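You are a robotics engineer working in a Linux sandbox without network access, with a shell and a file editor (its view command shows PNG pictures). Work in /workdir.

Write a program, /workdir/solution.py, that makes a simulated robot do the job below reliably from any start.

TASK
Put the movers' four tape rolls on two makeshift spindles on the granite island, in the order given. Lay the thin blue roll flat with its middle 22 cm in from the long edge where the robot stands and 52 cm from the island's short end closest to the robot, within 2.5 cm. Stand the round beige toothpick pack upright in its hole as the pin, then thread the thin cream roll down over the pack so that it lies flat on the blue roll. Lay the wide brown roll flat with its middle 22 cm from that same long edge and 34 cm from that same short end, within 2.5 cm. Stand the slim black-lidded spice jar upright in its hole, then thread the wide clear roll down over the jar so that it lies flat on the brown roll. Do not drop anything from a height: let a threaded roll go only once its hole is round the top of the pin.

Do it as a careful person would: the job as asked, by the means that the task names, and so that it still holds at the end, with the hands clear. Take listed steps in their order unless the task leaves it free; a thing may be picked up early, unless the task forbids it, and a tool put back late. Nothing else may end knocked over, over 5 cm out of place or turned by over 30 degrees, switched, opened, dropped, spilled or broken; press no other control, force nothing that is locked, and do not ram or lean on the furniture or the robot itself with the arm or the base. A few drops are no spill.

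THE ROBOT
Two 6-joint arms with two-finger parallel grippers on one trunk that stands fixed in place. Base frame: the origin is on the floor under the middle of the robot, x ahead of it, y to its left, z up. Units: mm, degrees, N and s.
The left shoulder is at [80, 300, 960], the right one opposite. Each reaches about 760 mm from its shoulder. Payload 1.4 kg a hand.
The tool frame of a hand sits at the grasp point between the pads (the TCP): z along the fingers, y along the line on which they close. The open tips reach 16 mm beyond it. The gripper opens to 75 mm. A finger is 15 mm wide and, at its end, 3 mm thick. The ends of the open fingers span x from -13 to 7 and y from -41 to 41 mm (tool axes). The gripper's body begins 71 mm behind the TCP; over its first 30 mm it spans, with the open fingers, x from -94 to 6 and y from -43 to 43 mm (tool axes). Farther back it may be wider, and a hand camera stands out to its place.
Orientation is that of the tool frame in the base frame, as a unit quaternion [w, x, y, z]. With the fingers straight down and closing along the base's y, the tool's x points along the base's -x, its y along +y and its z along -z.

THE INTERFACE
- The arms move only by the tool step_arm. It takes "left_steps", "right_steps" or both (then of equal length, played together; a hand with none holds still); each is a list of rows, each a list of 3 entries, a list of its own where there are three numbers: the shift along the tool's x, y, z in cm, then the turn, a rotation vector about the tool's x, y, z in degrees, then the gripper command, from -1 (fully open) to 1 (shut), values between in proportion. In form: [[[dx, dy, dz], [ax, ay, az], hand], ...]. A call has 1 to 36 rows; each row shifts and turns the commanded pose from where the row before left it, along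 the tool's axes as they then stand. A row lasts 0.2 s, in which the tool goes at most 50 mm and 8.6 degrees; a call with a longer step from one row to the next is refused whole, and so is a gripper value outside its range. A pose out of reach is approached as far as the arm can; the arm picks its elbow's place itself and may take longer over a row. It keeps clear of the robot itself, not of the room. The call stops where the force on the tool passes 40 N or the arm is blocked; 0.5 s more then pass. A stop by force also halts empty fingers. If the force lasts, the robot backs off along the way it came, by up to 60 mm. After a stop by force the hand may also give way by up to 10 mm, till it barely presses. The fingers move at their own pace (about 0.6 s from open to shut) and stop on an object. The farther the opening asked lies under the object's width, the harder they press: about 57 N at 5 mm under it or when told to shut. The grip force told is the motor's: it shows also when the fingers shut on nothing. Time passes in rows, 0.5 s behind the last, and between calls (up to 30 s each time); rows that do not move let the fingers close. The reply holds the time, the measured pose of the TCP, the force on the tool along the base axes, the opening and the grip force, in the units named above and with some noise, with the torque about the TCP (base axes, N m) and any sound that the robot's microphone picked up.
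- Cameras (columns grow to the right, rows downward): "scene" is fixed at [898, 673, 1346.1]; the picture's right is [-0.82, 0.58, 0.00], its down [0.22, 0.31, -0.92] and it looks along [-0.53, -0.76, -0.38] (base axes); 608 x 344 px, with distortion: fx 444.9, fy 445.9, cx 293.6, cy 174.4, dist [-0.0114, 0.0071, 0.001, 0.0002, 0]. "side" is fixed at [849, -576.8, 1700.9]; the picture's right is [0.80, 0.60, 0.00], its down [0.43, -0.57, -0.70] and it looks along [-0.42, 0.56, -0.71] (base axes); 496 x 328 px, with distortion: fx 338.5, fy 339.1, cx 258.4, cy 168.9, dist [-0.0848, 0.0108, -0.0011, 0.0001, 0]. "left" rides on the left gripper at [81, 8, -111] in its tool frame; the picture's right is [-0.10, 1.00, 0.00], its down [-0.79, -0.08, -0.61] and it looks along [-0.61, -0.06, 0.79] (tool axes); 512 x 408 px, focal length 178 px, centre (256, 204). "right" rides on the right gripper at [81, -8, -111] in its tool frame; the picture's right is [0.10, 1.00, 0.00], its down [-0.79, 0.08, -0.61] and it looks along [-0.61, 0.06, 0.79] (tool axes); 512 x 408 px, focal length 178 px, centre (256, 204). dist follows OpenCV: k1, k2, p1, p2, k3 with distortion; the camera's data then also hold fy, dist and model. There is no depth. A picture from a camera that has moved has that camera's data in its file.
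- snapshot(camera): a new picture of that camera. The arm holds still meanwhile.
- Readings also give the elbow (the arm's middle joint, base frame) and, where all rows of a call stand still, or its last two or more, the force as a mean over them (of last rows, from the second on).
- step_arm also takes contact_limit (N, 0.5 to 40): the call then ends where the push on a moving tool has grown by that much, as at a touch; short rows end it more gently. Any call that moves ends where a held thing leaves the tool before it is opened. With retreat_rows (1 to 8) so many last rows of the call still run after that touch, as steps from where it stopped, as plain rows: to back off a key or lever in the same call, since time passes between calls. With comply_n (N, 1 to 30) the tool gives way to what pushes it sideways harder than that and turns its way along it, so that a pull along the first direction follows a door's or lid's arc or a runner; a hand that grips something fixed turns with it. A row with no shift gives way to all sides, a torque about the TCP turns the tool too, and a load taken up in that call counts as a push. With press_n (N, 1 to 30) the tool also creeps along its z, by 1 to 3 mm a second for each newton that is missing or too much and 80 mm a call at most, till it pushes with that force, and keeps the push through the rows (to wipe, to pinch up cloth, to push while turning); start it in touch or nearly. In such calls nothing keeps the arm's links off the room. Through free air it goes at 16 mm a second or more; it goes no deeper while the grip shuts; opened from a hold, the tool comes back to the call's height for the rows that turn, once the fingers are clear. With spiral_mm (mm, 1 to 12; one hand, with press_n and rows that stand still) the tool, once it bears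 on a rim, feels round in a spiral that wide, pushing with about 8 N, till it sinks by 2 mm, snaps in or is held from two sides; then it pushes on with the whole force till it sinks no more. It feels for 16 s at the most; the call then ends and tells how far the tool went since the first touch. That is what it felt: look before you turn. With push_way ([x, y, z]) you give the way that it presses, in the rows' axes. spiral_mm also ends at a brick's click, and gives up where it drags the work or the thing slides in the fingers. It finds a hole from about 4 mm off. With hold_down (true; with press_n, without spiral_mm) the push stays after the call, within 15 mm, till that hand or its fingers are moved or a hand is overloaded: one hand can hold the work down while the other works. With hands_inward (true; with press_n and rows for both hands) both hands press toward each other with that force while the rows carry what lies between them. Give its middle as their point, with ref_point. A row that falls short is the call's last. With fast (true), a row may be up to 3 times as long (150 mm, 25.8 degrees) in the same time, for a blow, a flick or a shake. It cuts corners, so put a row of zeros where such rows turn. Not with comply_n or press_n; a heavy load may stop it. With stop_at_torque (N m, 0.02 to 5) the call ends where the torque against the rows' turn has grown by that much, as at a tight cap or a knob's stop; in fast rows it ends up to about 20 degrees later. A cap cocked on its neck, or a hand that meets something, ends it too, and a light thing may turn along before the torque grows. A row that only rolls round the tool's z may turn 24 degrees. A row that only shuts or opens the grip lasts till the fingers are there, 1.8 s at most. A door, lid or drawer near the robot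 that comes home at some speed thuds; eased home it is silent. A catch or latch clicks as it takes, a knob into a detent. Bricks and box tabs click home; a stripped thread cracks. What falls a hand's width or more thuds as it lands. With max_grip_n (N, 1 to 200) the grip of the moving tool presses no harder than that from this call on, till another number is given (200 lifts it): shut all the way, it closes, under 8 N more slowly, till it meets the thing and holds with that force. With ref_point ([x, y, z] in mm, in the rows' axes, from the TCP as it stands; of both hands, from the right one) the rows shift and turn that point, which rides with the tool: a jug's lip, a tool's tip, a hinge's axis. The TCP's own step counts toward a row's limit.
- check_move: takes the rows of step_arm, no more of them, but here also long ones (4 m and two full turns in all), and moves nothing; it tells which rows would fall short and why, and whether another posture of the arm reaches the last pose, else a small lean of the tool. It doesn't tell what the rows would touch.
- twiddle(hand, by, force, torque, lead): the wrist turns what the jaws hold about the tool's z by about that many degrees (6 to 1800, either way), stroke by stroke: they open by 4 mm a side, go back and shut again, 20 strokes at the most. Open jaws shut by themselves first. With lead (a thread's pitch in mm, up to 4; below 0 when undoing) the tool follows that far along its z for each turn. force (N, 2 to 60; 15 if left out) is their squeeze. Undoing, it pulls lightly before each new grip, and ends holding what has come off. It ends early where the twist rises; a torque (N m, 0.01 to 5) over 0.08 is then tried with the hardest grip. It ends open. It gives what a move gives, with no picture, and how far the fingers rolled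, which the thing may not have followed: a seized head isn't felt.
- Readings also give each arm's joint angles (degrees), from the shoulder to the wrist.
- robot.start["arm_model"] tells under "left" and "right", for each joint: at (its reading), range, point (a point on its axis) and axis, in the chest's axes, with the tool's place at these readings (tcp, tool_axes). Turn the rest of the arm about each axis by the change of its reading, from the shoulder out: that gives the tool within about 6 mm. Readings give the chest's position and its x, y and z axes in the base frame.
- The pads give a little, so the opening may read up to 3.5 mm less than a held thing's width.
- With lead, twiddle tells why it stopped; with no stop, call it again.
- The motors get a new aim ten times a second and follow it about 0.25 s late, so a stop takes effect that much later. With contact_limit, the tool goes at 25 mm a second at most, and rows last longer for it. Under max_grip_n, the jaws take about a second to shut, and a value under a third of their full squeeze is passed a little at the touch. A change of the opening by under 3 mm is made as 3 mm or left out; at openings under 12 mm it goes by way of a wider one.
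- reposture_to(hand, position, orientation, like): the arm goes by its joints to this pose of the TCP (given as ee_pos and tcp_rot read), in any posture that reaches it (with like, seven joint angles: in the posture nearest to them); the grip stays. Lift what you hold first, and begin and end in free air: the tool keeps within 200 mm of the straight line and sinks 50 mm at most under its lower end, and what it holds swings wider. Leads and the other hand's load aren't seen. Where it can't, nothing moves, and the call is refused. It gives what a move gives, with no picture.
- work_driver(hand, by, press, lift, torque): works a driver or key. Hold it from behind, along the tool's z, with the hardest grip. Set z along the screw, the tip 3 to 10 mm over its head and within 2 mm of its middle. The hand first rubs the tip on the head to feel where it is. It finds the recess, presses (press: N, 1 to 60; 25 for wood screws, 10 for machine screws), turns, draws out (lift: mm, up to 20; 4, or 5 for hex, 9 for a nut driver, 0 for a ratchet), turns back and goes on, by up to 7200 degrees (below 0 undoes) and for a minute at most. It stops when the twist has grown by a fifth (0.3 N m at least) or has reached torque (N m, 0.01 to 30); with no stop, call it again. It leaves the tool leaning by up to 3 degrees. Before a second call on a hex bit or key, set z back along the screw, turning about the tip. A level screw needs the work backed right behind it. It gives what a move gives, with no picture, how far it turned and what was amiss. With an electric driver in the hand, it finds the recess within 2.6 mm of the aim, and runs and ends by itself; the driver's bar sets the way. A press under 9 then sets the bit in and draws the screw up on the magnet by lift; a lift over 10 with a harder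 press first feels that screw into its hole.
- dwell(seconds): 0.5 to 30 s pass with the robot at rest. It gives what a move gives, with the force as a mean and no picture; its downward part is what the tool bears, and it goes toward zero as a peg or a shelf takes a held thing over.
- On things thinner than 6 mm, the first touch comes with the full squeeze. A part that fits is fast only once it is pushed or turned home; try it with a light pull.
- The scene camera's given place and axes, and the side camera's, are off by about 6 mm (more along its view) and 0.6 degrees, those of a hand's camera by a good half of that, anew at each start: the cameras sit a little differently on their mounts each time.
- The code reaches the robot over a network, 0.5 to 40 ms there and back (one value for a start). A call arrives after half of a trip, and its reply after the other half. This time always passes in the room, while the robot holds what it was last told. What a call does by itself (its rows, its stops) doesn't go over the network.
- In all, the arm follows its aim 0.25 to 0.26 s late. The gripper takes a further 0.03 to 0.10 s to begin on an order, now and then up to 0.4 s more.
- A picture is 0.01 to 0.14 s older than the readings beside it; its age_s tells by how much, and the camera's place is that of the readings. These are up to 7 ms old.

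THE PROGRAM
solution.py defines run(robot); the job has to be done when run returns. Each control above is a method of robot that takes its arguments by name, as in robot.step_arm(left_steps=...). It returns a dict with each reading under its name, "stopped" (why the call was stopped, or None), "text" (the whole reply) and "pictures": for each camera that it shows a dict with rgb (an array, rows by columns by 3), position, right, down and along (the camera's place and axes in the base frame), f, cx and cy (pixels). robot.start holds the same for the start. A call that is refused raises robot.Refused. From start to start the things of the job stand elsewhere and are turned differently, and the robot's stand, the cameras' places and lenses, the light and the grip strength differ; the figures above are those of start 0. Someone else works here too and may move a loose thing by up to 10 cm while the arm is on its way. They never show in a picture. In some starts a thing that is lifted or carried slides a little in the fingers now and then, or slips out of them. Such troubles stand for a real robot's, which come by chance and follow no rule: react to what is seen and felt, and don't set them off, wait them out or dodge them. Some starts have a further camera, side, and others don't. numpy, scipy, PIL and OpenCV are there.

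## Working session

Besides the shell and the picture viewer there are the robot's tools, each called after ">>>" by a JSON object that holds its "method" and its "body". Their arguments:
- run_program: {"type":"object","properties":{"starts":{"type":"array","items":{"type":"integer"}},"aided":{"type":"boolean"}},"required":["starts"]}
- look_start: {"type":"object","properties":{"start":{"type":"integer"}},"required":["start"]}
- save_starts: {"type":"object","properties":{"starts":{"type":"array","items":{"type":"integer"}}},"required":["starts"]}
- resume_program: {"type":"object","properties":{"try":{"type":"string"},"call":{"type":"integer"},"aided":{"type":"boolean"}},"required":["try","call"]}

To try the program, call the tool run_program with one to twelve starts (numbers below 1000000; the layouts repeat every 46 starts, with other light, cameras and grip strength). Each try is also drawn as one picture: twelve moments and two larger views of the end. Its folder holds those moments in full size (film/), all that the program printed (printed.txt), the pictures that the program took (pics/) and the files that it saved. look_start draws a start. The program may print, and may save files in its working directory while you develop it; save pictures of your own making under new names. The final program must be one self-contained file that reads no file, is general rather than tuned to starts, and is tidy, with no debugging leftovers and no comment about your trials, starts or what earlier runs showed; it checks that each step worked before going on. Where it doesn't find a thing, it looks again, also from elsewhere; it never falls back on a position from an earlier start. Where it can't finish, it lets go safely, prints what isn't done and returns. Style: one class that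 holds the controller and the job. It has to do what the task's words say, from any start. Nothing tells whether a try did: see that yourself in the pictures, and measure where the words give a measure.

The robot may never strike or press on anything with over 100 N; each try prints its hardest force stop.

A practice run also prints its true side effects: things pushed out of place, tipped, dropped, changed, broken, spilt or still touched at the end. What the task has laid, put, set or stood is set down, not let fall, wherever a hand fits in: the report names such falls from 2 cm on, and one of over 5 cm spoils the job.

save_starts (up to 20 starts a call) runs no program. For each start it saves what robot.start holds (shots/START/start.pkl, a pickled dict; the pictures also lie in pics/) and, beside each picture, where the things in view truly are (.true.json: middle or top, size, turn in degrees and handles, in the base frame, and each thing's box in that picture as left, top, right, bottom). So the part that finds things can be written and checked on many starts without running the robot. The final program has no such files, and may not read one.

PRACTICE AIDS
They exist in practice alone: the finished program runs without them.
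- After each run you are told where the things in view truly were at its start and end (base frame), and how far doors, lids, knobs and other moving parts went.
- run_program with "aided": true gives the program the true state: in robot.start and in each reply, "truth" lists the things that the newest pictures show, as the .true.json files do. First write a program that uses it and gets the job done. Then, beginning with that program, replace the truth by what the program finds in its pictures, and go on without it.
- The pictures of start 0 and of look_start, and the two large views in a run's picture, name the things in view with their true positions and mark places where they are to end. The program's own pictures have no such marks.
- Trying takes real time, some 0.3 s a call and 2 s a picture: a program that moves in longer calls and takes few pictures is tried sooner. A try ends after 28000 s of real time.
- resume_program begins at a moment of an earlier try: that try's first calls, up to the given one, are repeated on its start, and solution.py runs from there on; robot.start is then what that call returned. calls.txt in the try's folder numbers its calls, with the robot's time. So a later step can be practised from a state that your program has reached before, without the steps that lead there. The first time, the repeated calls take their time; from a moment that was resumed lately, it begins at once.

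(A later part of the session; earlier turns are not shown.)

```bash
cd /workdir/src; cat head.py init.py see.py
```

```text
"""Threads four tape rolls on two makeshift spindles on the granite island.

Things are round, so a pose is six numbers: the middle of the foot and the axis. One Kalman filter holds
these poses, the island's corner and the error of every camera. Units are mm and degrees.
"""
import contextlib
import itertools
import re
from types import SimpleNamespace as Record

import cv2
import numpy as np
from scipy.spatial import KDTree
from scipy.spatial.transform import Rotation

TOP, SLAB = 914.0, 30.0
UP = np.array([0.0, 0.0, 1.0])
HANDS = {"left": 1, "right": -1}
HAND_ERROR = np.array([5, 5, 7, 3, 3, 3.0])
HAND_DRIFT = np.array([1.8, 1.8, 1.8, 0.4, 0.4, 0.4])
CAMERA_ERROR = np.array([6, 6, 6, 0.5, 0.5, 0.5])

# The island's edges: a point counted from the corner, and the direction with the top on its right.
EDGES = {"long edge": ((0, -450, 0), (0, 1, 0)), "short end": ((240, 0, 0), (1, 0, 0))}

# Mean and spread of log brightness, warmth, tint and upright stripes, with the granite's colour as zero.
PAINTS = {
    "granite": ((0, 0, 0, -0.45), (0.11, 0.04, 0.012, 0.45)),
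    "shade": ((-0.3, 0.02, 0.015, -0.4), (0.2, 0.06, 0.025, 0.55)),
    "glare": ((0.3, -0.11, -0.01, -0.3), (0.16, 0.06, 0.016, 0.6)),
    "blue": ((-0.65, -0.56, -0.12, -0.4), (0.25, 0.1, 0.07, 0.8)),
    "blue top": ((-0.15, -0.52, -0.09, -0.4), (0.2, 0.14, 0.08, 0.9)),
    "cream": ((0, -0.045, -0.029, -0.5), (0.17, 0.026, 0.009, 0.6)),
    "cream top": ((0.43, -0.09, -0.043, -0.5), (0.09, 0.03, 0.015, 0.9)),
    "brown": ((-0.72, 0.45, 0.01, -0.2), (0.17, 0.09, 0.025, 0.8)),
    "brown top": ((-0.22, 0.3, 0.025, -0.6), (0.17, 0.13, 0.028, 0.8)),
    "clear": ((-0.3, 0.35, -0.125, -0.3), (0.17, 0.06, 0.025, 0.8)),
    "clear top": ((0.17, 0.24, -0.125, -0.6), (0.11, 0.09, 0.035, 0.9)),
    "card": ((-0.55, 0.165, -0.01, -0.6), (0.22, 0.04, 0.018, 0.7)),
    "card top": ((0.07, 0.14, -0.045, -0.6), (0.15, 0.08, 0.03, 1.0)),
    "sticks": ((-0.02, -0.012, -0.002, 0.7), (0.22, 0.028, 0.014, 0.55)),
    "stick tips": ((0.45, -0.09, -0.03, -0.2), (0.07, 0.028, 0.024, 0.6)),
    "label": ((0.05, -0.13, -0.005, -0.1), (0.26, 0.04, 0.02, 0.8)),
    "spice": ((-1.05, 0.13, 0.6, -0.3), (0.42, 0.1, 0.17, 0.9)),
    "lid": ((-1.45, -0.14, 0.02, -0.4), (0.5, 0.07, 0.055, 1.0)),
    "lid top": ((-0.6, -0.21, -0.005, -0.6), (0.2, 0.05, 0.025, 0.8)),
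}
UNGLARED = np.float32([-0.05, 0.026, 0])
PAINT = {name: index for index, name in enumerate(PAINTS)}
TELLING = np.array([0.4 if name.startswith(("card", "label", "lid")) else 1 for name in PAINTS] + [0, 0])
STONE, NOTHING = len(PAINTS), len(PAINTS) + 1


def thing(*tubes):
    """A thing made of tubes: outer radius, inner radius, bottom, top, paint of the wall, paint of the top."""
    return Record(tubes=[(*tube[:4], PAINT[tube[4]], PAINT[tube[5]]) for tube in tubes],
                  radius=tubes[0][0], hole=tubes[-1][1], height=tubes[-1][3])


def roll(paint, radius, height):
    top = paint + " top"
    return thing((radius, 44, 1.4, height - 1.4, paint, top), (44, 41, 0, height, top, top),
                 (41, 38, 0, height, "card", "card top"))


THINGS = {
    "blue": roll("blue", 50, 24),
    "brown": roll("brown", 54, 48),
    "clear": roll("clear", 54, 48),
    "jar": thing((22, 0, 3, 13, "spice", "spice"), (22, 0, 13, 71, "label", "spice"), (22, 0, 71, 76, "spice", "spice"),
                 (19.6, 0, 76, 86.5, "spice", "spice"), (19.5, 0, 86.5, 99.3, "lid", "lid top")),
    "cream": roll("cream", 50, 24),
    "pack": thing((30.7, 0, 1.5, 67, "sticks", "stick tips")),
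}

# The steps in their order. Per thing: what it goes into or onto, the height at which it rests, how far over
# that it is let go, and how far over that it clears what is there.
STEPS = {
    "blue": Record(hosts=(), level=0, fall=0, rise=20, task="lay the blue roll in its place"),
    "pack": Record(hosts=("blue",), level=0, fall=0, rise=38, task="stand the toothpick pack in the blue roll"),
    "cream": Record(hosts=("blue", "pack"), level=24, fall=15, rise=55, task="thread the cream roll over the pack"),
    "brown": Record(hosts=(), level=0, fall=0, rise=20, task="lay the brown roll in its place"),
    "jar": Record(hosts=("brown",), level=0, fall=0, rise=62, task="stand the spice jar in the brown roll"),
    "clear": Record(hosts=("brown", "jar"), level=48, fall=0, rise=65, task="thread the clear roll over the jar"),
}
ASIDE = Record(hosts=(), level=0, fall=0, rise=20)
SITES = {"blue": (220, -520), "brown": (220, -340)}

# One finger's outline as the hand camera sees it, in tool axes with y counted from the pad.
FINGER = np.array([(-53, 0, -55), (-8, 0, 14.4), (7.5, 0, 16), (6, 2.4, 16), (5.3, 7.6, -10.6), (6.5, 24.4, -53.6),
                   (8, 24, -66), (-60, 24, -70)])

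# Balls round the hand (x, y, z, radius in tool axes): one finger, counted from its pad, and the rest.
FINGER_BALLS = np.array([(-1, 2, 11, 6), (-3, 3, -2, 10), (-8, 6, -20, 15), (-16, 12, -40, 22), (-16, 14, -62, 24),
                         (-55, 10, -62, 24)])
HAND_BALLS = np.array([(-20, 22, -88, 30), (-20, -22, -88, 30), (-68, 22, -88, 30), (-68, -22, -88, 30),
                       (-44, 0, -130, 35), (-44, 0, -170, 42), (-44, 0, -240, 45),
                       (20, 4, -122, 10), (45, 6, -122, 10), (65, 7, -122, 10), (88, 8, -120, 17)])
HEADINGS = np.arange(-50, 51, 10)
IMPOSSIBLE = 1000
SPARE = 7  # Nearer than this to its full stretch, the soft arm cannot be steered.

# Where the left hand waits and where else it looks from: place, heading and tilt. The right one mirrors it.
LOOKOUTS = [((330, 400, 1075), -15, 31), ((420, 170, 1110), -15, 35), ((360, 600, 1080), 5, 38)]


def unit(vectors):
    return vectors / (np.linalg.norm(vectors, axis=-1, keepdims=True) + 1e-12)


def turn(rotation_vector):
    return Rotation.from_rotvec(rotation_vector, degrees=True).as_matrix()


def twist(axes):
    return Rotation.from_matrix(axes).as_rotvec(degrees=True)


def frame(point, axes=np.eye(3)):
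    """One frame, or a stack of them."""
    result = np.zeros(max(np.shape(point)[:-1], axes.shape[:-2], key=len) + (4, 4))
    result[..., :3, :3], result[..., :3, 3], result[..., 3, 3] = axes, point, 1
    return result


def facing(heading, tilt):
    """The tool's axes with the fingers tilted from straight down toward a heading."""
    return turn([0, 0, heading]) @ turn([0, 180 - tilt, 0])


def between(start, end, pace):
    """Frames that lead evenly from one to the other, without the first."""
    shift, swing = end[:3, 3] - start[:3, 3], twist(start[:3, :3].T @ end[:3, :3])
    count = 1 + int(max(np.linalg.norm(shift) / pace, np.linalg.norm(swing) / 7))
    shares = np.arange(1, count + 1)[:, None] / count
    return frame(start[:3, 3] + shares * shift, start[:3, :3] @ turn(shares * swing))


def carried(by, pose):
    """A thing's pose, given in the frame `by`, in that frame's parent."""
    return np.r_[by[:3, :3] @ pose[:3] + by[:3, 3], by[:3, :3] @ pose[3:]]


def blur(image, sigma):
    return cv2.GaussianBlur(image, (0, 0), sigma)


def project(view, points):
    depth = points[..., 2:]
    return np.where(depth > 5, points[..., :2] / np.maximum(depth, 5) * view.focal + view.centre, -99)


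def cells(view, points):
    """Row and column of the pixels that show the points; those outside land on the unusable border."""
    scale = view.focal / np.maximum(points[..., 2], 0.01)
    return tuple(np.clip(points[..., i] * scale + float(view.centre[i] + 0.5), 0, size - 1).astype(np.int32)
                 for i, size in zip((1, 0), view.usable.shape))


def sample(image, pixels):
    return cv2.remap(image, pixels.astype(np.float32), None, cv2.INTER_LINEAR, borderMode=cv2.BORDER_REPLICATE)


def cast(name, pose, rays):
    """How far along each ray from the camera it meets the thing, and the paint there."""
    foot, axis, shape = pose[:3], unit(pose[3:]), THINGS[name]
    depth, paint = np.full(len(rays), np.inf), np.full(len(rays), NOTHING)
    middle = foot + axis * shape.height / 2
    if middle @ middle - np.max(unit(rays) @ middle, initial=0) ** 2 > shape.radius ** 2 + shape.height ** 2 / 4:
        return depth, paint
    eye_height, rise = -foot @ axis, rays @ axis + 1e-9
    eye, flat = -foot - eye_height * axis, rays - rise[:, None] * axis
    a, b = (flat ** 2).sum(1) + 1e-9, flat @ eye

    def within(radius):
        root = np.sqrt(np.maximum(b * b - a * (eye @ eye - radius ** 2), 0))
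        return (-b - root) / a, (-b + root) / a

    for outer, inner, bottom, top, wall, face in shape.tubes:
        ends = (bottom - eye_height) / rise, (top - eye_height) / rise
        enter, leave = within(outer)
        enter, leave = np.maximum(enter, np.minimum(*ends)), np.minimum(leave, np.maximum(*ends))
        hole = within(inner)
        enter = np.where((enter > hole[0]) & (enter < hole[1]), hole[1], enter)
        hit = (enter > 0) & (enter < leave) & (enter < depth)
        depth[hit], paint[hit] = enter[hit], np.where(enter == ends[1], face, wall)[hit]
    return depth, paint


def climb(score, start, spread, rounds, rng):
    """Cross-entropy search for the best score; `score` gets the present guess and the tries round it."""
    best, scatter = start, 2 * spread
    for _ in range(rounds):
        tries = best + rng.standard_normal((240, len(start))) @ np.linalg.cholesky(scatter).T
        surprise = ((tries - start) * np.linalg.solve(spread, (tries - start).T).T).sum(1)
        elite = tries[np.argsort(0.004 * surprise - score(best, tries))[:14]]
        best, scatter = elite.mean(0), 1.5 * np.cov(elite.T) + 0.1 * scatter
    return best


class Job:
    def __init__(self, robot):
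        self.robot, self.now, self.rng = robot, robot.start, np.random.default_rng(0)
        pictures = robot.start["pictures"]
        self.fixed = [camera for camera in pictures if camera not in HANDS]
        self.part = {name: 6 * i + np.arange(6) for i, name in enumerate([*THINGS, *HANDS, *self.fixed])}
        size = 6 * len(self.part) + 3
        self.part.update({name: [size - 1 - i] for i, name in enumerate([*EDGES, "yaw"])})
        self.state, self.doubt = np.zeros(size), np.zeros((size, size))
        self.found, self.unsure, self.setbacks = set(), set(THINGS), []
        self.held, self.granite, self.arms = {}, {}, {}
        self.assume("long edge", 300, 300)
        self.assume("short end", 250, 300)
        self.assume("yaw", 0, 0.5)
        for camera in self.fixed:
            self.assume(camera, 0, CAMERA_ERROR)
        for hand in HANDS:
            self.assume(hand, 0, HAND_ERROR)
            tool = self.reading(hand)
            self.arms[hand] = Record(mount=np.linalg.inv(tool) @ self.camera_frame(pictures[hand]),
                                     mount_error=np.zeros(3), seen_at=tool, aim=tool, jaws=75, parked=False, astray=False,
                                     chain=self.chain(robot.start["arm_model"][hand], robot.start["chest position"]))

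    def reading(self, hand):
        w, x, y, z = self.now[hand + "_tcp_rot"]
        return frame(self.now[hand + "_ee_pos"], Rotation.from_quat([x, y, z, w]).as_matrix())

    # ---- Pictures

    def develop(self, camera, picture):
        """Turns a picture into maps of how much each pixel looks like each paint."""
        rgb, centre = np.asarray(picture["rgb"]), np.array([picture["cx"], picture["cy"]], float)
        focal = picture["f"]
        if picture.get("dist") is not None:
            lens = lambda fy: np.array([[focal, 0, centre[0]], [0, fy, centre[1]], [0, 0, 1]])
            maps = cv2.initUndistortRectifyMap(lens(picture["fy"]), np.array(picture["dist"], float), None,
                                               lens(focal), rgb.shape[1::-1], cv2.CV_32FC1)
            rgb = cv2.remap(rgb, *maps, cv2.INTER_CUBIC)
        view = Record(camera=camera, focal=focal, centre=centre, told=self.camera_frame(picture), missed=set(),
                      usable=np.pad(np.ones(np.array(rgb.shape[:2]) - 4, bool), 2))
        red, green, blue = np.log(rgb.astype(np.float32) + 12).transpose(2, 0, 1)
        warmth = green - blue
        colour = np.dstack([(red + 2 * green + blue) / 4, warmth, red - green - 0.55 * warmth])
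        fingers = np.zeros(rgb.shape[:2], np.uint8)
        if camera in HANDS:
            view.tool = view.told @ np.linalg.inv(self.arms[camera].mount)
            self.drift(camera, view.tool)
            for outline in self.fingers(camera):
                pixels = project(view, outline - self.arms[camera].mount_error).round().astype(np.int32)
                cv2.fillConvexPoly(fingers, cv2.convexHull(pixels), 1)
            fingers[int(pixels[6, 1]):] = 1
            fingers = cv2.dilate(fingers, np.ones((5, 5), np.uint8))
        place = self.placed(view, self.state)
        top = np.dstack(np.broadcast_arrays(*np.ogrid[390:900:8, -550:170:8], TOP)).reshape(-1, 3)
        top = (top - place[:3, 3]) @ place[:3, :3]
        bare = (view.usable & (fingers == 0))[cells(view, top)]
        bare[bare] = self.scenery(self.poses(view), top[bare])[1] == NOTHING
        stone = blur(colour, 0.8)[cells(view, top[bare])]
        if camera in self.granite:
            stone = stone[abs(stone[:, 1] - self.granite[camera][1] + 0.03) < 0.13]
        if len(stone) > 150:
            warmest = np.argsort(stone[:, 1])[int(0.6 * len(stone)):int(0.95 * len(stone))]
            self.granite[camera] = np.median(stone[warmest], 0) - UNGLARED
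        view.colour = colour - self.granite.get(camera, np.median(colour, (0, 1)))
        smooth = blur(view.colour, 0.7)
        grey = (smooth[..., 0] < -0.3) & (abs(smooth[..., 1] + 0.2) < 0.16) & (abs(smooth[..., 2]) < 0.08)
        view.usable &= cv2.dilate(fingers & grey, np.ones((5, 5), np.uint8)) == 0
        view.paints = self.paint_maps([*smooth.transpose(2, 0, 1), self.stripes(view, place[2, :3])])
        return view

    @staticmethod
    def camera_frame(picture):
        axes = np.array([picture["right"], picture["down"], picture["along"]]).T
        return frame(picture["position"], Rotation.from_matrix(axes).as_matrix())

    @staticmethod
    def stripes(view, up):
        """Log ratio of the contrast across the upright direction to that along it."""
        rows, columns = np.indices(view.usable.shape)
        angle = np.arctan2(up[1] - (rows - view.centre[1]) / view.focal * up[2],
                           up[0] - (columns - view.centre[0]) / view.focal * up[2]).astype(np.float32)
        dx, dy = (cv2.Scharr(view.colour[..., 0].copy(), -1, *order) / 32 for order in ((1, 0), (0, 1)))
        across, along = dx * np.sin(angle) - dy * np.cos(angle), dx * np.cos(angle) + dy * np.sin(angle)
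        return np.log((blur(abs(across), 1.8) + 0.002) / (blur(abs(along), 1.8) + 0.002))

    @staticmethod
    def paint_maps(features):
        density = np.array([(1 + sum(((x - m) / s) ** 2 for x, m, s in zip(features, mean, spread)) / 12) ** -8
                            / (34 * float(np.prod(spread))) for mean, spread in PAINTS.values()])
        stone = density[0] + 0.25 * density[1] + 0.1 * density[2]
        warm = np.exp(-((features[1] - 0.03) / 0.13) ** 4 - (features[2] / 0.07) ** 4)
        return np.concatenate([density / (density + stone + 0.5), [warm, 0 * warm]])

    def fingers(self, hand):
        """Both fingers' outlines in the frame of the hand's camera, as it is told."""
        mount = self.arms[hand].mount
        outline = FINGER + [0, self.now[hand + "_grip_width"] / 2, 0]
        return [(outline * [1, side, 1] - mount[:3, 3]) @ mount[:3, :3] for side in (1, -1)]

    def calibrate(self, view):
        """Finds from the fingers' outline how the camera really sits on its hand."""
        steps = np.linspace(0.1, 0.9, 6)[:, None, None]
        points, outward = [], []
        for side, outline in zip((1, -1), self.fingers(view.camera)):
            runs = np.diff(outline[:6], axis=0)
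            points.append(outline[:5] + steps * runs)
            outward.append(unit(side * np.cross(runs, points[-1])[..., :2]))
        points, outward = np.reshape(points, (-1, 3)), np.reshape(outward, (-1, 2))
        light = np.minimum(view.colour[..., 0], -0.3)

        def contrast(_, errors, gap):
            pixels = project(view, points - errors[:, None])
            return 2 * (sample(light, pixels + gap * outward) - sample(light, pixels - gap * outward)).mean(1)

        rough = climb(lambda *args: contrast(*args, 3), np.zeros(3), 9 * np.eye(3), 3, self.rng)
        self.arms[view.camera].mount_error = climb(lambda *args: contrast(*args, 1), rough, 4 * np.eye(3), 5, self.rng)

    # ---- Fitting one thing in one picture; poses are in the camera's frame

    @staticmethod
    def scenery(poses, rays):
        """Depth and paint of the first thing on each ray."""
        depth, paint = np.full(len(rays), np.inf), np.full(len(rays), NOTHING)
        for name, pose in poses.items():
            own_depth, own_paint = cast(name, pose, rays)
            paint, depth = np.where(own_depth < depth, own_paint, paint), np.minimum(own_depth, depth)
        return depth, paint

    def patch(self, name, pose, others):
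        """Points on the thing and beside it, with the paint that they should and should not show."""
        if name in EDGES:
            points, normals = self.outline(name, pose, others)[:2]
            sides = np.array([-0.025, -0.008, 0.008, 0.025])
            on = np.repeat(sides < 0, len(points)) / 120
            return Record(points=np.vstack([points + side * points[:, 2:] * normals for side in sides]),
                          paint=np.full(len(on), STONE), on=on, off=on[::-1])
        shape, axis = THINGS[name], unit(pose[3:])
        middle = pose[:3] + axis * shape.height / 2
        across = unit(np.cross(axis, middle))
        upward = unit(np.cross(middle, across))
        tall = shape.height / 2 * abs(axis @ upward) + shape.radius * abs(axis @ unit(middle))
        count = np.arange(520)
        spots = (2 * np.c_[count / len(count), count * 0.618034 % 1] - 1) * [shape.radius + 10, tall + 10] * 1.15
        rays = middle + spots @ [across, upward]
        depth, paint = cast(name, pose, rays)
        on, cover = np.isfinite(depth), self.scenery(others, rays)[0]
        if not on.any():
            return Record(points=rays, paint=paint, on=0.0 * count, off=0.0 * count)
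        weight = on / np.sqrt(np.bincount(paint)[paint]) * TELLING[paint]
        gaps, nearest = KDTree(spots[on]).query(spots[~on])
        paint[~on] = paint[on][nearest]
        off = np.zeros(len(rays))
        off[~on] = np.exp(-gaps / 12) * TELLING[paint[~on]]
        return Record(points=rays * np.where(on, depth, 1)[:, None], paint=paint,
                      on=weight / weight.sum() * (depth < cover), off=off / (off.sum() + 1e-9) * np.isinf(cover))

    @staticmethod
    def rate(view, patch, pose, tries):
        """How well the picture shows the patch when its thing is moved from the pose to each try (up to 1)."""
        arms, leans = patch.points - pose[:3], (tries[:, 3:] - pose[3:])[..., None]
        turns = np.eye(3) + leans * pose[3:] - pose[3:, None] * leans.transpose(0, 2, 1)
        rows, columns = cells(view, (turns @ arms.T + tries[:, :3, None]).astype(np.float32).transpose(0, 2, 1))
        usable = view.usable[rows, columns]
        match = view.paints[patch.paint, rows, columns] * usable
        on, off = (match @ weight / (0.7 * (usable @ weight) + 0.3) for weight in (patch.on, patch.off))
        return on - off

    def outline(self, name, pose, others):
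        """The thing's visible edges: points, normals, the paints behind and ahead, the length each stands for."""
        foot, axis = pose[:3], unit(pose[3:])
        if name in EDGES:
            points = foot + np.linspace(-0.92, 0.92, 60)[:, None] * np.linalg.norm(EDGES[name][0]) * axis
            points = points[self.scenery(others, points)[1] == NOTHING]
            return (points, unit(np.cross(axis, points)), *(np.full(len(points), x) for x in (STONE, NOTHING, 6)))
        across = unit(np.cross(axis, foot))
        toward = np.cross(axis, across)
        angles = (np.arange(40)[:, None] + 0.5) * np.pi / 20
        ring, tubes = np.cos(angles) * toward + np.sin(angles) * across, THINGS[name].tubes
        parts = [(foot + radius * ring + height * axis, np.cross(axis, ring), radius * np.pi / 20) for radius, height
                 in sorted({(radius, height) for tube in tubes for radius in tube[:2] if radius for height in tube[2:4]})]
        for (radius, _, bottom, top, *_), side in itertools.product(tubes, (1, -1)):
            near = min(radius / max(-foot @ toward, 1e-6), 1)
            rim = foot + radius * (near * toward + side * np.sqrt(1 - near ** 2) * across)
            heights = np.arange(bottom + 2, top, 4)[:, None]
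            parts.append((rim + heights * axis, np.tile(axis, (len(heights), 1)), 4))
        points, runs = (np.vstack([part[i] for part in parts]) for i in (0, 1))
        normals = np.cross(runs, unit(points))
        lengths = np.concatenate([np.full(len(part[0]), part[2]) for part in parts]) * np.linalg.norm(normals, axis=1)
        normals = unit(normals)
        depth, paint = self.scenery({**others, name: pose}, np.vstack([points - 0.3 * normals, points + 0.3 * normals]))
        behind, ahead = paint.reshape(2, -1)
        seen = (behind != ahead) & ((1 - depth.reshape(2, -1).min(0)) * np.linalg.norm(points, axis=1) < 7)
        return points[seen], normals[seen], behind[seen], ahead[seen], lengths[seen]

    @staticmethod
    def trace(view, points, normals, behind, ahead, reach):
        """For each edge point: how many pixels along its normal the picture has that edge, and how clearly."""
        way, steps = unit(normals[:, :2]), np.arange(-reach - 2, reach + 2.1, 0.5)
        lines = project(view, points)[:, None] + steps[:, None] * way[:, None]
        colour = sum(sample(view.colour, lines + shift * way[:, None, ::-1] * [1, -1]) for shift in (-1.3, 0, 1.3)) / 3
        slope = np.linalg.norm((colour[:, 6:-2] - colour[:, 2:-6]) * [1, 2, 3], axis=2)
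        columns, rows = np.clip(lines + 0.5, 0, np.array(view.usable.shape[::-1]) - 1).astype(int).transpose(2, 0, 1)
        change = view.paints[ahead[:, None], rows, columns] - view.paints[behind[:, None], rows, columns]
        steps = steps[4:-4]
        strength = slope / (slope + 0.15) * np.clip(0.15 + change[:, 8:] - change[:, :-8], 0.02, 1)
        each, best = np.arange(len(points)), (strength * np.exp(-0.5 * (steps / reach) ** 2)).argmax(1)
        nearby = np.clip(best[:, None] + np.arange(-3, 4), 0, len(steps) - 1)
        peak = slope[each[:, None], nearby] ** 4 + 1e-12
        offset = (peak * steps[nearby]).sum(1) / peak.sum(1)
        return offset, np.minimum(3 * strength[each, best], 1), view.usable[rows, columns][:, 3:-3].all(1)

    def snap(self, view, name, start, spread, others):
        """Draws a pose onto the picture's edges; gives it with its covariance and the share of edges that fit."""
        pose, prior, known, fitting = start, np.linalg.inv(2 * spread), 0, 0
        for reach in (4, 3, 2, 2):
            points, normals, behind, ahead, lengths = self.outline(name, pose, others)
            if len(points) < 6:
                break
            offset, clarity, usable = self.trace(view, points, normals, behind, ahead, reach)
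            scale = view.focal / np.maximum(points[:, 2], 5)
            shift = normals * (scale / np.maximum(np.linalg.norm(normals[:, :2], axis=1), 0.1))[:, None]
            arms = points - pose[:3]
            rows = np.c_[shift, shift * (arms @ pose[3:])[:, None] - (shift @ pose[3:])[:, None] * arms]
            share = np.minimum(lengths * scale / 6, 1) * usable
            step = np.zeros(6)
            for _ in range(4):
                agreement = clarity / (1 + ((offset - rows @ step) / (0.3 * reach + 0.3)) ** 2) ** 2
                known = rows.T @ (rows * (share * (agreement + 0.03))[:, None])
                step = np.linalg.solve(known + prior, rows.T @ (share * agreement * offset) + prior @ (start - pose))
            pose, fitting = pose + step, share @ agreement / (share.sum() + 1)
            pose[3:] = unit(pose[3:])
        return pose, np.linalg.inv(known + prior / 100), fitting

    def fit(self, view, name, start, spread, others):
        """The thing's pose near `start`, first by its colours and then by its edges."""
        score = lambda pose, tries: self.rate(view, self.patch(name, pose, others), pose, tries)
        pose = climb(score, start, spread, 4, self.rng)
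        pose, noise, fitting = self.snap(view, name, pose, spread, others)
        colours = score(pose, pose[None])[0]
        return Record(pose=pose, noise=noise, colours=colours, edges=fitting, quality=(colours + fitting) / 2)

    def scan(self, view, name, spots, others):
        """The best looking places for the upright thing among spots on the top."""
        eye = np.linalg.inv(self.placed(view, self.state))
        poses = np.c_[spots @ eye[:3, :3].T + eye[:3, 3], np.tile(eye[:3, 2], (len(spots), 1))]
        poses, spots = (array[view.usable[cells(view, poses[:, :3])] & (poses[:, 2] > 60)] for array in (poses, spots))
        blocks, scores = spots[:, :2] // 80 @ [1, 100], np.zeros(len(spots))
        for block in np.unique(blocks):
            inside = poses[blocks == block]
            scores[blocks == block] = self.rate(view, self.patch(name, inside.mean(0), others), inside.mean(0), inside)
        found = []
        while len(found) < 3 and scores.size and scores.max() > 0.12:
            found.append(spots[scores.argmax()])
            scores[np.linalg.norm(spots - found[-1], axis=1) < 50] = 0
        return found
```

```bash
cd /workdir/src; cat know.py plan.py
```

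```text
    # ---- The filter

    def assume(self, name, value, deviations):
        """Sets one part of the state anew, unrelated to the rest."""
        part = self.part[name]
        self.state[part], self.doubt[part], self.doubt[:, part] = value, 0, 0
        self.doubt[part, part] = np.square(deviations)

    def loosen(self, name, deviations):
        self.doubt[self.part[name], self.part[name]] += np.square(deviations)

    def stand(self, name, foot, deviation):
        """Notes that a thing stands upright about there."""
        self.assume(name, np.r_[foot, UP], [deviation, deviation, 0.5, 0.005, 0.005, 0])
        self.found.add(name)

    def drift(self, hand, tool):
        """A hand's error changes as it moves, and wildly so along the arm where the elbow is nearly straight."""
        arm = self.arms[hand]
        change = np.linalg.inv(arm.seen_at) @ tool
        way = np.linalg.norm(change[:3, 3]) / 100 + Rotation.from_matrix(change[:3, :3]).magnitude() / 0.3
        kept = np.exp(-(0.3 + way) * (HAND_DRIFT / HAND_ERROR) ** 2 / 2)
        wild = np.interp(self.margins(hand, np.array([arm.seen_at, tool]))[0].min(), [2, 8, 40], [25, 10, 0])
        part, outward, arm.seen_at = self.part[hand], self.outward(hand, tool[:3, 3]), tool
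        self.state[part] *= kept
        self.doubt[part] *= kept[:, None]
        self.doubt[:, part] *= kept
        self.loosen(hand, HAND_ERROR * np.sqrt(1 - kept ** 2))
        self.doubt[np.ix_(part[:3], part[:3])] += wild ** 2 * (np.outer(outward, outward) + 0.12 * np.diag(UP))

    def truly(self, camera, told, state):
        error = state[self.part[camera]]
        return frame(told[:3, 3] + error[:3], told[:3, :3] @ turn(error[3:]))

    def placed(self, view, state):
        """Where the view's camera really was."""
        if view.camera not in HANDS:
            return self.truly(view.camera, view.told, state)
        arm = self.arms[view.camera]
        return self.truly(view.camera, view.tool, state) @ arm.mount @ frame(arm.mount_error)

    def island(self, state):
        """The frame of the island's near corner."""
        x, y, yaw = (state[self.part[name][0]] for name in (*EDGES, "yaw"))
        return frame(turn(yaw * UP) @ [x, y, TOP], turn(yaw * UP))

    def expected(self, view, name, state):
        """The pose of a thing or an island's edge in the camera's frame; a held thing's state is in tool axes."""
        if name in EDGES:
            island, (middle, run) = self.island(state), np.array(EDGES[name], float)
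            outside = (view.told[:3, 3] - island[:3, 3]) @ np.cross(UP, run) > 0
            pose = carried(island, np.r_[middle - SLAB * outside * UP, run])
        else:
            pose = state[self.part[name]]
        if name in self.held:
            arm = self.arms[self.held[name]]
            if self.held[name] == view.camera:
                return carried(np.linalg.inv(arm.mount @ frame(arm.mount_error)), pose)
            pose = carried(self.truly(self.held[name], self.reading(self.held[name]), state), pose)
        return carried(np.linalg.inv(self.placed(view, state)), pose)

    def poses(self, view, but=None):
        return {name: self.expected(view, name, self.state) for name in THINGS if name in self.found and name != but}

    def linearise(self, view, name, state):
        pose, slopes = self.expected(view, name, state), np.zeros((6, len(state)))
        for part in {view.camera, name, self.held.get(name, "yaw")}:
            for index in self.part[part]:
                nudged = state + 1e-3 * (np.arange(len(state)) == index)
                slopes[:, index] = (self.expected(view, name, nudged) - pose) * 1e3
        return pose, slopes

    @staticmethod
    def slack(pose):
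        """Covariance of what the plain shapes leave unexplained."""
        result = np.diag([0.3 + pose[:3] @ pose[:3] * 0.002 ** 2] * 3 + [0.015 ** 2] * 3)
        result[:3, :3] += np.outer(pose[:3], pose[:3]) * 0.012 ** 2
        return result

    def measure(self, view, name):
        """Fits a thing or an edge near where it is expected; None where too little of it is in view."""
        pose, slopes = self.linearise(view, name, self.state)
        others = self.poses(view, name)
        patch = self.patch(name, pose, others)
        if patch.on @ view.usable[cells(view, patch.points)] < 0.25:
            return None
        return self.fit(view, name, pose, slopes @ self.doubt @ slopes.T + self.slack(pose), others)

    def absorb(self, view, name, sight):
        """Corrects the state by a sighting, unless the two contradict each other."""
        state, noise = self.state, sight.noise + self.slack(sight.pose)
        for _ in range(3):
            pose, slopes = self.linearise(view, name, state)
            news = sight.pose - pose - slopes @ (self.state - state)
            weight = np.linalg.inv(slopes @ self.doubt @ slopes.T + noise)
            gain = self.doubt @ slopes.T @ weight
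            state = self.state + gain @ news
        sight.surprise = news @ weight @ news
        if sight.surprise > 30:
            return False
        doubt = self.doubt - gain @ slopes @ self.doubt
        self.state, self.doubt = state, (doubt + doubt.T) / 2
        return True

    def candidates(self, view, name, around=None):
        """Sightings of an upright thing anywhere on the top, or within a hand's breadth of a place; best first."""
        x, y = self.island(self.state)[:2, 3]
        y = y if "short end" in self.found else 700
        spots = np.dstack(np.broadcast_arrays(*np.ogrid[x + 10:920:7, -650:y - 10:7], TOP)).reshape(-1, 3)
        if around is not None:
            spots = spots[np.linalg.norm(spots - around, axis=1) < 160]
        for other in self.found & set(THINGS) - set(self.held) - {name}:
            gap = np.linalg.norm((spots - self.state[self.part[other]][:3])[:, :2], axis=1)
            spots = spots[(gap > THINGS[name].radius + THINGS[other].radius - 20)
                          | (gap < abs(THINGS[name].hole - THINGS[other].hole) / 2)]
        if STEPS[name].level and self.found >= set(STEPS[name].hosts):
            spots = np.vstack([spots, self.goal(name)])
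        kept, sights = (self.state.copy(), self.doubt.copy(), set(self.found)), []
        for spot in self.scan(view, name, spots, self.poses(view, name)):
            self.stand(name, spot, 12)
            sights.append(self.measure(view, name))
            if sights[-1]:
                sights[-1].spot = spot
        self.state, self.doubt, self.found = kept
        return sorted(filter(None, sights), key=lambda sight: -sight.quality)

    # ---- Looking

    def follow(self, view, name):
        """Sees a known thing or edge where it is expected, and learns from it; notes it if its place is empty."""
        if name in THINGS:
            self.loosen(name, [1, 1, 1, 0.025, 0.025, 0.025] if name in self.held else [0.3, 0.3, 0, 0, 0, 0])
        sight = self.measure(view, name)
        plain = bool(sight) and min(sight.colours, sight.edges) > 0.2 and sight.quality > 0.35
        good = plain and self.absorb(view, name, sight)
        if sight and not good and (plain or sight.quality < 0.3):
            view.missed.add(name)
        self.note(view, name, sight, good)
        return good

    def search(self, view, name, quality):
        """Looks for a thing that is not where it was, or has not been seen yet."""
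        if name in self.held:
            self.loosen(name, [7, 7, 7, 0.15, 0.15, 0.15])
            return self.follow(view, name)
        around = self.state[self.part[name]][:3] if name in self.found else None
        for sight in self.candidates(view, name, around)[:1]:
            self.note(view, name + "?", sight, sight.quality > quality)
            if sight.quality > quality:
                self.stand(name, sight.spot, 40)
                return self.absorb(view, name, sight)
        return False

    def search_edge(self, view, name):
        """Slides an edge across the picture to where the granite ends."""
        kept, scores = self.state[self.part[name]], {}
        for place in np.arange(*((200, 520) if name == "long edge" else (60, 800)), 6.0):
            self.assume(name, place, 12)
            pose = self.expected(view, name, self.state)
            scores[place] = self.rate(view, self.patch(name, pose, self.poses(view)), pose, pose[None])[0]
        self.assume(name, max(scores, key=scores.get), 12)
        sight = self.measure(view, name)
        self.note(view, name + "?", sight, True)
        self.assume(name, kept, 300)
        if sight and sight.colours > 0.45 and sight.edges > 0.35:
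            self.assume(name, max(scores, key=scores.get), 50)
            self.absorb(view, name, sight)
            self.found.add(name)

    def study(self, view, wanted=(), edges=False):
        """Learns what a view shows, surest things first; gives the names of those seen."""
        def prominence(name):
            pose = self.expected(view, name, self.state)
            patch = self.patch(name, pose, self.poses(view, name))
            shown = patch.on @ view.usable[cells(view, patch.points)]
            return shown / np.linalg.norm(pose[:3]) * (1 if THINGS[name].hole else 0.4)

        order = sorted(self.found & set(THINGS), key=prominence, reverse=True)
        seen = {name for name in order if self.follow(view, name)}
        if view.camera in HANDS and view.missed - set(self.held) and seen <= set(self.held):
            doubt = self.doubt.copy()
            self.loosen(view.camera, 1.5 * HAND_ERROR)
            seen |= {name for name in order if name not in self.held and self.follow(view, name)}
            if seen <= set(self.held):
                self.doubt = doubt
        lost = [name for name in THINGS if name in {*wanted, *view.missed} - seen]
        seen |= {name for name in lost if self.search(view, name, 0.4 if name in wanted else 0.55)}
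        for name in EDGES if edges else ():
            if name in self.found:
                self.follow(view, name)
            elif name == "long edge" or "long edge" in self.found:
                self.search_edge(view, name)
        return seen

    def note(self, view, name, sight, good):
        pass

    def grabbed(self, name, hand):
        """Notes that a thing now rides with the hand."""
        self.assume(name, carried(np.linalg.inv(self.tool(hand)), self.pose(name)), [4, 4, 4, 0.06, 0.06, 0.06])
        self.held[name] = hand

    def tool(self, hand):
        """Where the hand really is."""
        return self.truly(hand, self.reading(hand), self.state)

    def pose(self, name):
        """A thing's pose in the base frame."""
        pose, hand = self.state[self.part[name]], self.held.get(name)
        return carried(self.tool(hand), pose) if hand else pose.copy()

    # ---- Planning; `tools` are true frames of a hand, `aims` are frames as its motors read them

    @staticmethod
    def chain(model, chest):
        """An arm as three links in the upright plane that its first joint turns."""
        points, axes, joints = np.add(model["point"], chest), np.array(model["axis"]), [1, 3, 4]
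        wrist = points[6] + axes[6] * ((points[5] - points[6]) @ axes[6])
        flat = [complex((point - points[0]) @ np.cross(axes[1], UP), point[2]) for point in (*points[joints], wrist)]
        return Record(base=points[0], shoulder=flat[0], links=np.diff(flat), at=np.array(model["at"])[joints],
                      limits=np.array(model["range"])[joints], wrist=model["tool_axes"] @ (wrist - chest - model["tcp"]))

    def outward(self, hand, points):
        return unit((points - self.arms[hand].chain.base) * [1, 1, 0])

    def aims(self, hand, tools):
        error = self.state[self.part[hand]]
        return frame(-error[:3]) @ tools @ frame(np.zeros(3), turn(-error[3:]))

    def margins(self, hand, aims):
        """At each aim, the mm to the arm's full stretch and the degrees to its joints' ends."""
        chain = self.arms[hand].chain
        wrist = aims[..., :3, 3] + aims[..., :3, :3] @ chain.wrist
        outward, lengths = self.outward(hand, wrist), abs(chain.links)
        x, y, z, place = ((v * outward).sum(-1) + 1j * v[..., 2]
                          for v in (*np.moveaxis(aims[..., :3, :3], -1, 0), wrist - chain.base * [1, 1, 0]))
        span = place - lengths[2] * z / abs(z) - chain.shoulder
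        cosine = (lengths[0] ** 2 + abs(span) ** 2 - lengths[1] ** 2) / (2 * lengths[0] * abs(span))
        upper = lengths[0] * np.exp(1j * (np.angle(span) + np.arccos(np.clip(cosine, -1, 1))))
        joints = chain.at - np.diff(np.angle(np.stack([upper, span - upper, z], -1) / chain.links, True), prepend=0)
        bend, spin = np.arccos(np.minimum(abs(z), 1)), np.arctan2((y / z).imag, -(x / z).imag)
        degrees = np.minimum(np.minimum(joints - chain.limits[:, 0], chain.limits[:, 1] - joints).min(-1),
                             np.minimum(85 - np.degrees(bend), 115 - abs(np.degrees(spin))))
        return lengths[:2].sum() - abs(span), degrees

    def reach(self, hand, tools):
        """About how many mm the arm has to spare."""
        stretch, degrees = self.margins(hand, self.aims(hand, tools))
        return np.minimum(stretch, np.where(degrees < 0, 15, 3) * degrees)

    def balls(self, hand, jaws):
        finger = FINGER_BALLS + [0, jaws / 2, 0, 0]
        return np.vstack([finger, finger * [1, -1, 1, 1], HAND_BALLS * [1, HANDS[hand], 1, 1]])

    def load(self, name):
        """Balls along the rims of a held thing, in tool axes."""
        shape, ring = THINGS[name], turn(np.arange(0, 360, 30)[:, None] * UP)[:, :, 0]
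        rims = np.vstack([(shape.radius - 8) * ring + height * UP for height in (10, shape.height - 10)])
        body = np.linalg.inv(self.grip(name))
        return np.c_[rims @ body[:3, :3].T + body[:3, 3], np.full(len(rims), 10)]

    def room(self, tools, balls, ignored):
        """How far the balls stay from the top and from the things on it."""
        points = (tools[..., :3, :3] @ balls[:, :3].T).swapaxes(-1, -2) + tools[..., None, :3, 3]
        gaps = points[..., 2] - TOP + 10
        for name in self.found & set(THINGS) - set(self.held) - set(ignored):
            offsets = points - self.pose(name)[:3]
            beside = np.hypot(offsets[..., 0], offsets[..., 1]) - THINGS[name].radius
            above = offsets[..., 2] - THINGS[name].height
            gaps = np.minimum(gaps, np.where(np.minimum(beside, above) > 0, np.hypot(beside, above),
                                             np.maximum(beside, above)))
        return (gaps - balls[:, 3]).min(-1)

    @staticmethod
    def grips(name):
        """Ways to take a thing, as tool frames counted from its foot, and their costs.

        A roll is pinched by its wall, a pin near its top. The higher the grip, the flatter the hand can lie
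        without its camera meeting the top, and the farther it reaches.
        """
        shape, ways = THINGS[name], []
        for tilt in range(20, 57, 3) if shape.hole else range(28, 93, 2):
            axes = facing(0, tilt)
            if shape.hole:
                depth = 12 + shape.height / 8
                for side in (1, -1):
                    tip = [0.35 * depth * np.tan(np.radians(tilt)), side * ((shape.radius + shape.hole) / 2 - 1.5),
                           shape.height - depth]
                    ways.append((frame(tip - axes @ [3, 0, 16], axes), 0.2 * tilt))
            else:
                tip, deep = -axes[2] @ [7, 0, 16], 14 if name == "pack" else 6 - 10 * axes[2, 2]
                ways += [(frame((shape.height - depth) * UP, axes), 0.2 * tilt + extra)
                         for depth, extra in ((deep, 0), (11 - tip, 20), (7 - tip, 45))]
        return map(np.array, zip(*ways))

    def grip(self, name):
        """The tool's frame counted from the foot of the thing that it holds."""
        foot, axis = np.split(self.state[self.part[name]], 2)
        axis = unit(axis)
        ahead = unit(np.cross([0, 1, 0], axis))
        return np.linalg.inv(frame(foot, np.array([ahead, np.cross(axis, ahead), axis]).T))

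    @staticmethod
    def backed(tools, up, back=0):
        """Tools raised, and drawn back against their heading."""
        return frame(up * UP - back * unit(np.cross(tools[..., :3, 1], UP))) @ tools

    def stance(self, plan, up=0, back=0):
        return self.backed(frame(self.pose(plan.name)[:3]) @ plan.stance, up, back)

    def stances(self, hand, name, grips, foot, step=None):
        """For each grip the heading's turn and the cost of taking the thing at a place, or of putting it there."""
        shape, outward = THINGS[name], self.outward(hand, foot)
        turns = turn((np.degrees(np.arctan2(outward[1], outward[0])) + HEADINGS)[:, None] * UP)
        tools = frame(foot, turns)[:, None] @ grips
        if step:
            way, jaws = [(step.fall, 0), (step.rise + 5, 0)], 24 if shape.hole else 75
        else:
            way, jaws = [(0, 0), (35, 0) if shape.hole else (15, 55)], 46 if shape.hole else 75
        path = np.stack([self.backed(tools, *offset) for offset in way])
        reach = self.reach(hand, path).min(0)
        room = self.room(path, self.balls(hand, jaws), (name, *step.hosts) if step and shape.hole else [name]).min(0)
        barred = (reach < (-10 if shape.hole and name not in self.held else -30)) | (room < 3 - 5 * (name in self.held))
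        cost = (0.05 * abs(HEADINGS[:, None]) + 0.04 * np.maximum(25 - reach, 0) ** 2 + 4 * np.maximum(-reach, 0)
                + 0.04 * np.maximum(25 - room, 0) ** 2 + IMPOSSIBLE * barred)
        return turns[cost.argmin(0)], cost.min(0) + IMPOSSIBLE * (self.gap(name, foot, step) < 8)

    def gap(self, name, foot, step):
        """How far from the others a thing would stand that is put there."""
        others = self.found & set(THINGS) - {name, *step.hosts} if step else ()
        return min((np.linalg.norm((self.pose(other)[:3] - foot)[:2]) - THINGS[other].radius - THINGS[name].radius
                    for other in others), default=np.inf)

    def plan(self, name, target, step, hands=HANDS):
        """The cheapest hand and grip that carry a thing to a place."""
        source, (grips, own_costs) = self.pose(name)[:3], self.grips(name)
        middle, plans = np.mean([self.goal(site) for site in SITES], 0), []
        for hand in hands:
            turns, costs = self.stances(hand, name, grips, source)
            costs += own_costs + self.stances(hand, name, grips, target, step)[1]
            costs += 4 * (grips[:, 1, 3] * (source - middle)[1] > 44 * 200)
            costs += self.rng.uniform(0, min(len(self.setbacks), 4), len(costs))
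            best = costs.argmin()
            plans.append(Record(name=name, hand=hand, step=step, target=target, cost=costs[best],
                                stance=frame(np.zeros(3), turns[best]) @ grips[best]))
        return min(plans, key=lambda plan: plan.cost)

    def spare_spots(self, name):
        """Free places on the top for setting a thing aside."""
        island = self.island(self.state)
        spots = [carried(island, np.r_[x, y, 0, UP])[:3] for x in (80, 150, 220) for y in range(-740, -79, 60)]
        return [spot for spot in spots if self.gap(name, spot, ASIDE) > 35
                and all(np.linalg.norm(spot - self.goal(site)) > 140 for site in SITES)]

    def choose(self, name):
        """The next carry toward a step: the step itself, or one that sets its thing or an obstacle aside."""
        direct = lambda: self.plan(name, self.goal(name), STEPS[name])
        best = direct()
        for other in list(STEPS)[list(STEPS).index(name):]:
            kept = self.pose(other)
            for spot in self.spare_spots(other) if best.cost > 50 else ():
                plan = self.plan(other, spot, ASIDE)
                self.state[self.part[other][:3]] = spot
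                plan.cost += 15 + direct().cost
                self.state[self.part[other]] = kept
                best = min(best, plan, key=lambda plan: plan.cost)
        if best.cost >= IMPOSSIBLE:
            self.unsure.add(name)
            raise RuntimeError(f"the {name} is out of reach or hemmed in")
        return best

    def route(self, hand, goal):
        """Corners of a short way to the goal that keeps the hand and its load off everything."""
        start, balls = self.tool(hand), self.balls(hand, self.now[hand + "_grip_width"])
        balls = np.vstack([balls, *(self.load(name) for name in self.held if self.held[name] == hand)])
        ends = np.array([start, goal])
        at_ends = np.minimum(self.room(ends, balls, ()), 25)
        offsets = (0, 0), (30, 0), (60, 0), (100, 0), (30, 30), (60, 40), (100, 60), (60, 90), (110, 110), (150, 150)
        raised = [[frame(up * UP - back * self.outward(hand, end[:3, 3])) @ end for up, back in offsets] for end in ends]

        def cost(corners):
            path = np.concatenate([between(*leg, 15) for leg in itertools.pairwise([start, *corners])])
            from_ends = np.linalg.norm(path[:, None, :3, 3] - ends[:, :3, 3], axis=2)
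            wanted = np.minimum((at_ends + 0.4 * from_ends).min(1), 30)
            return (np.linalg.norm(np.diff(path[:, :3, 3], axis=0, prepend=ends[:1, :3, 3]), axis=1).sum()
                    + 60 * np.maximum(wanted - self.room(path, balls, ()), 0).max()
                    + 500 * np.maximum(1 - self.reach(hand, self.backed(path, 20)), 0).max())

        return min(((*pair, goal) for pair in itertools.product(*raised)), key=cost)
```

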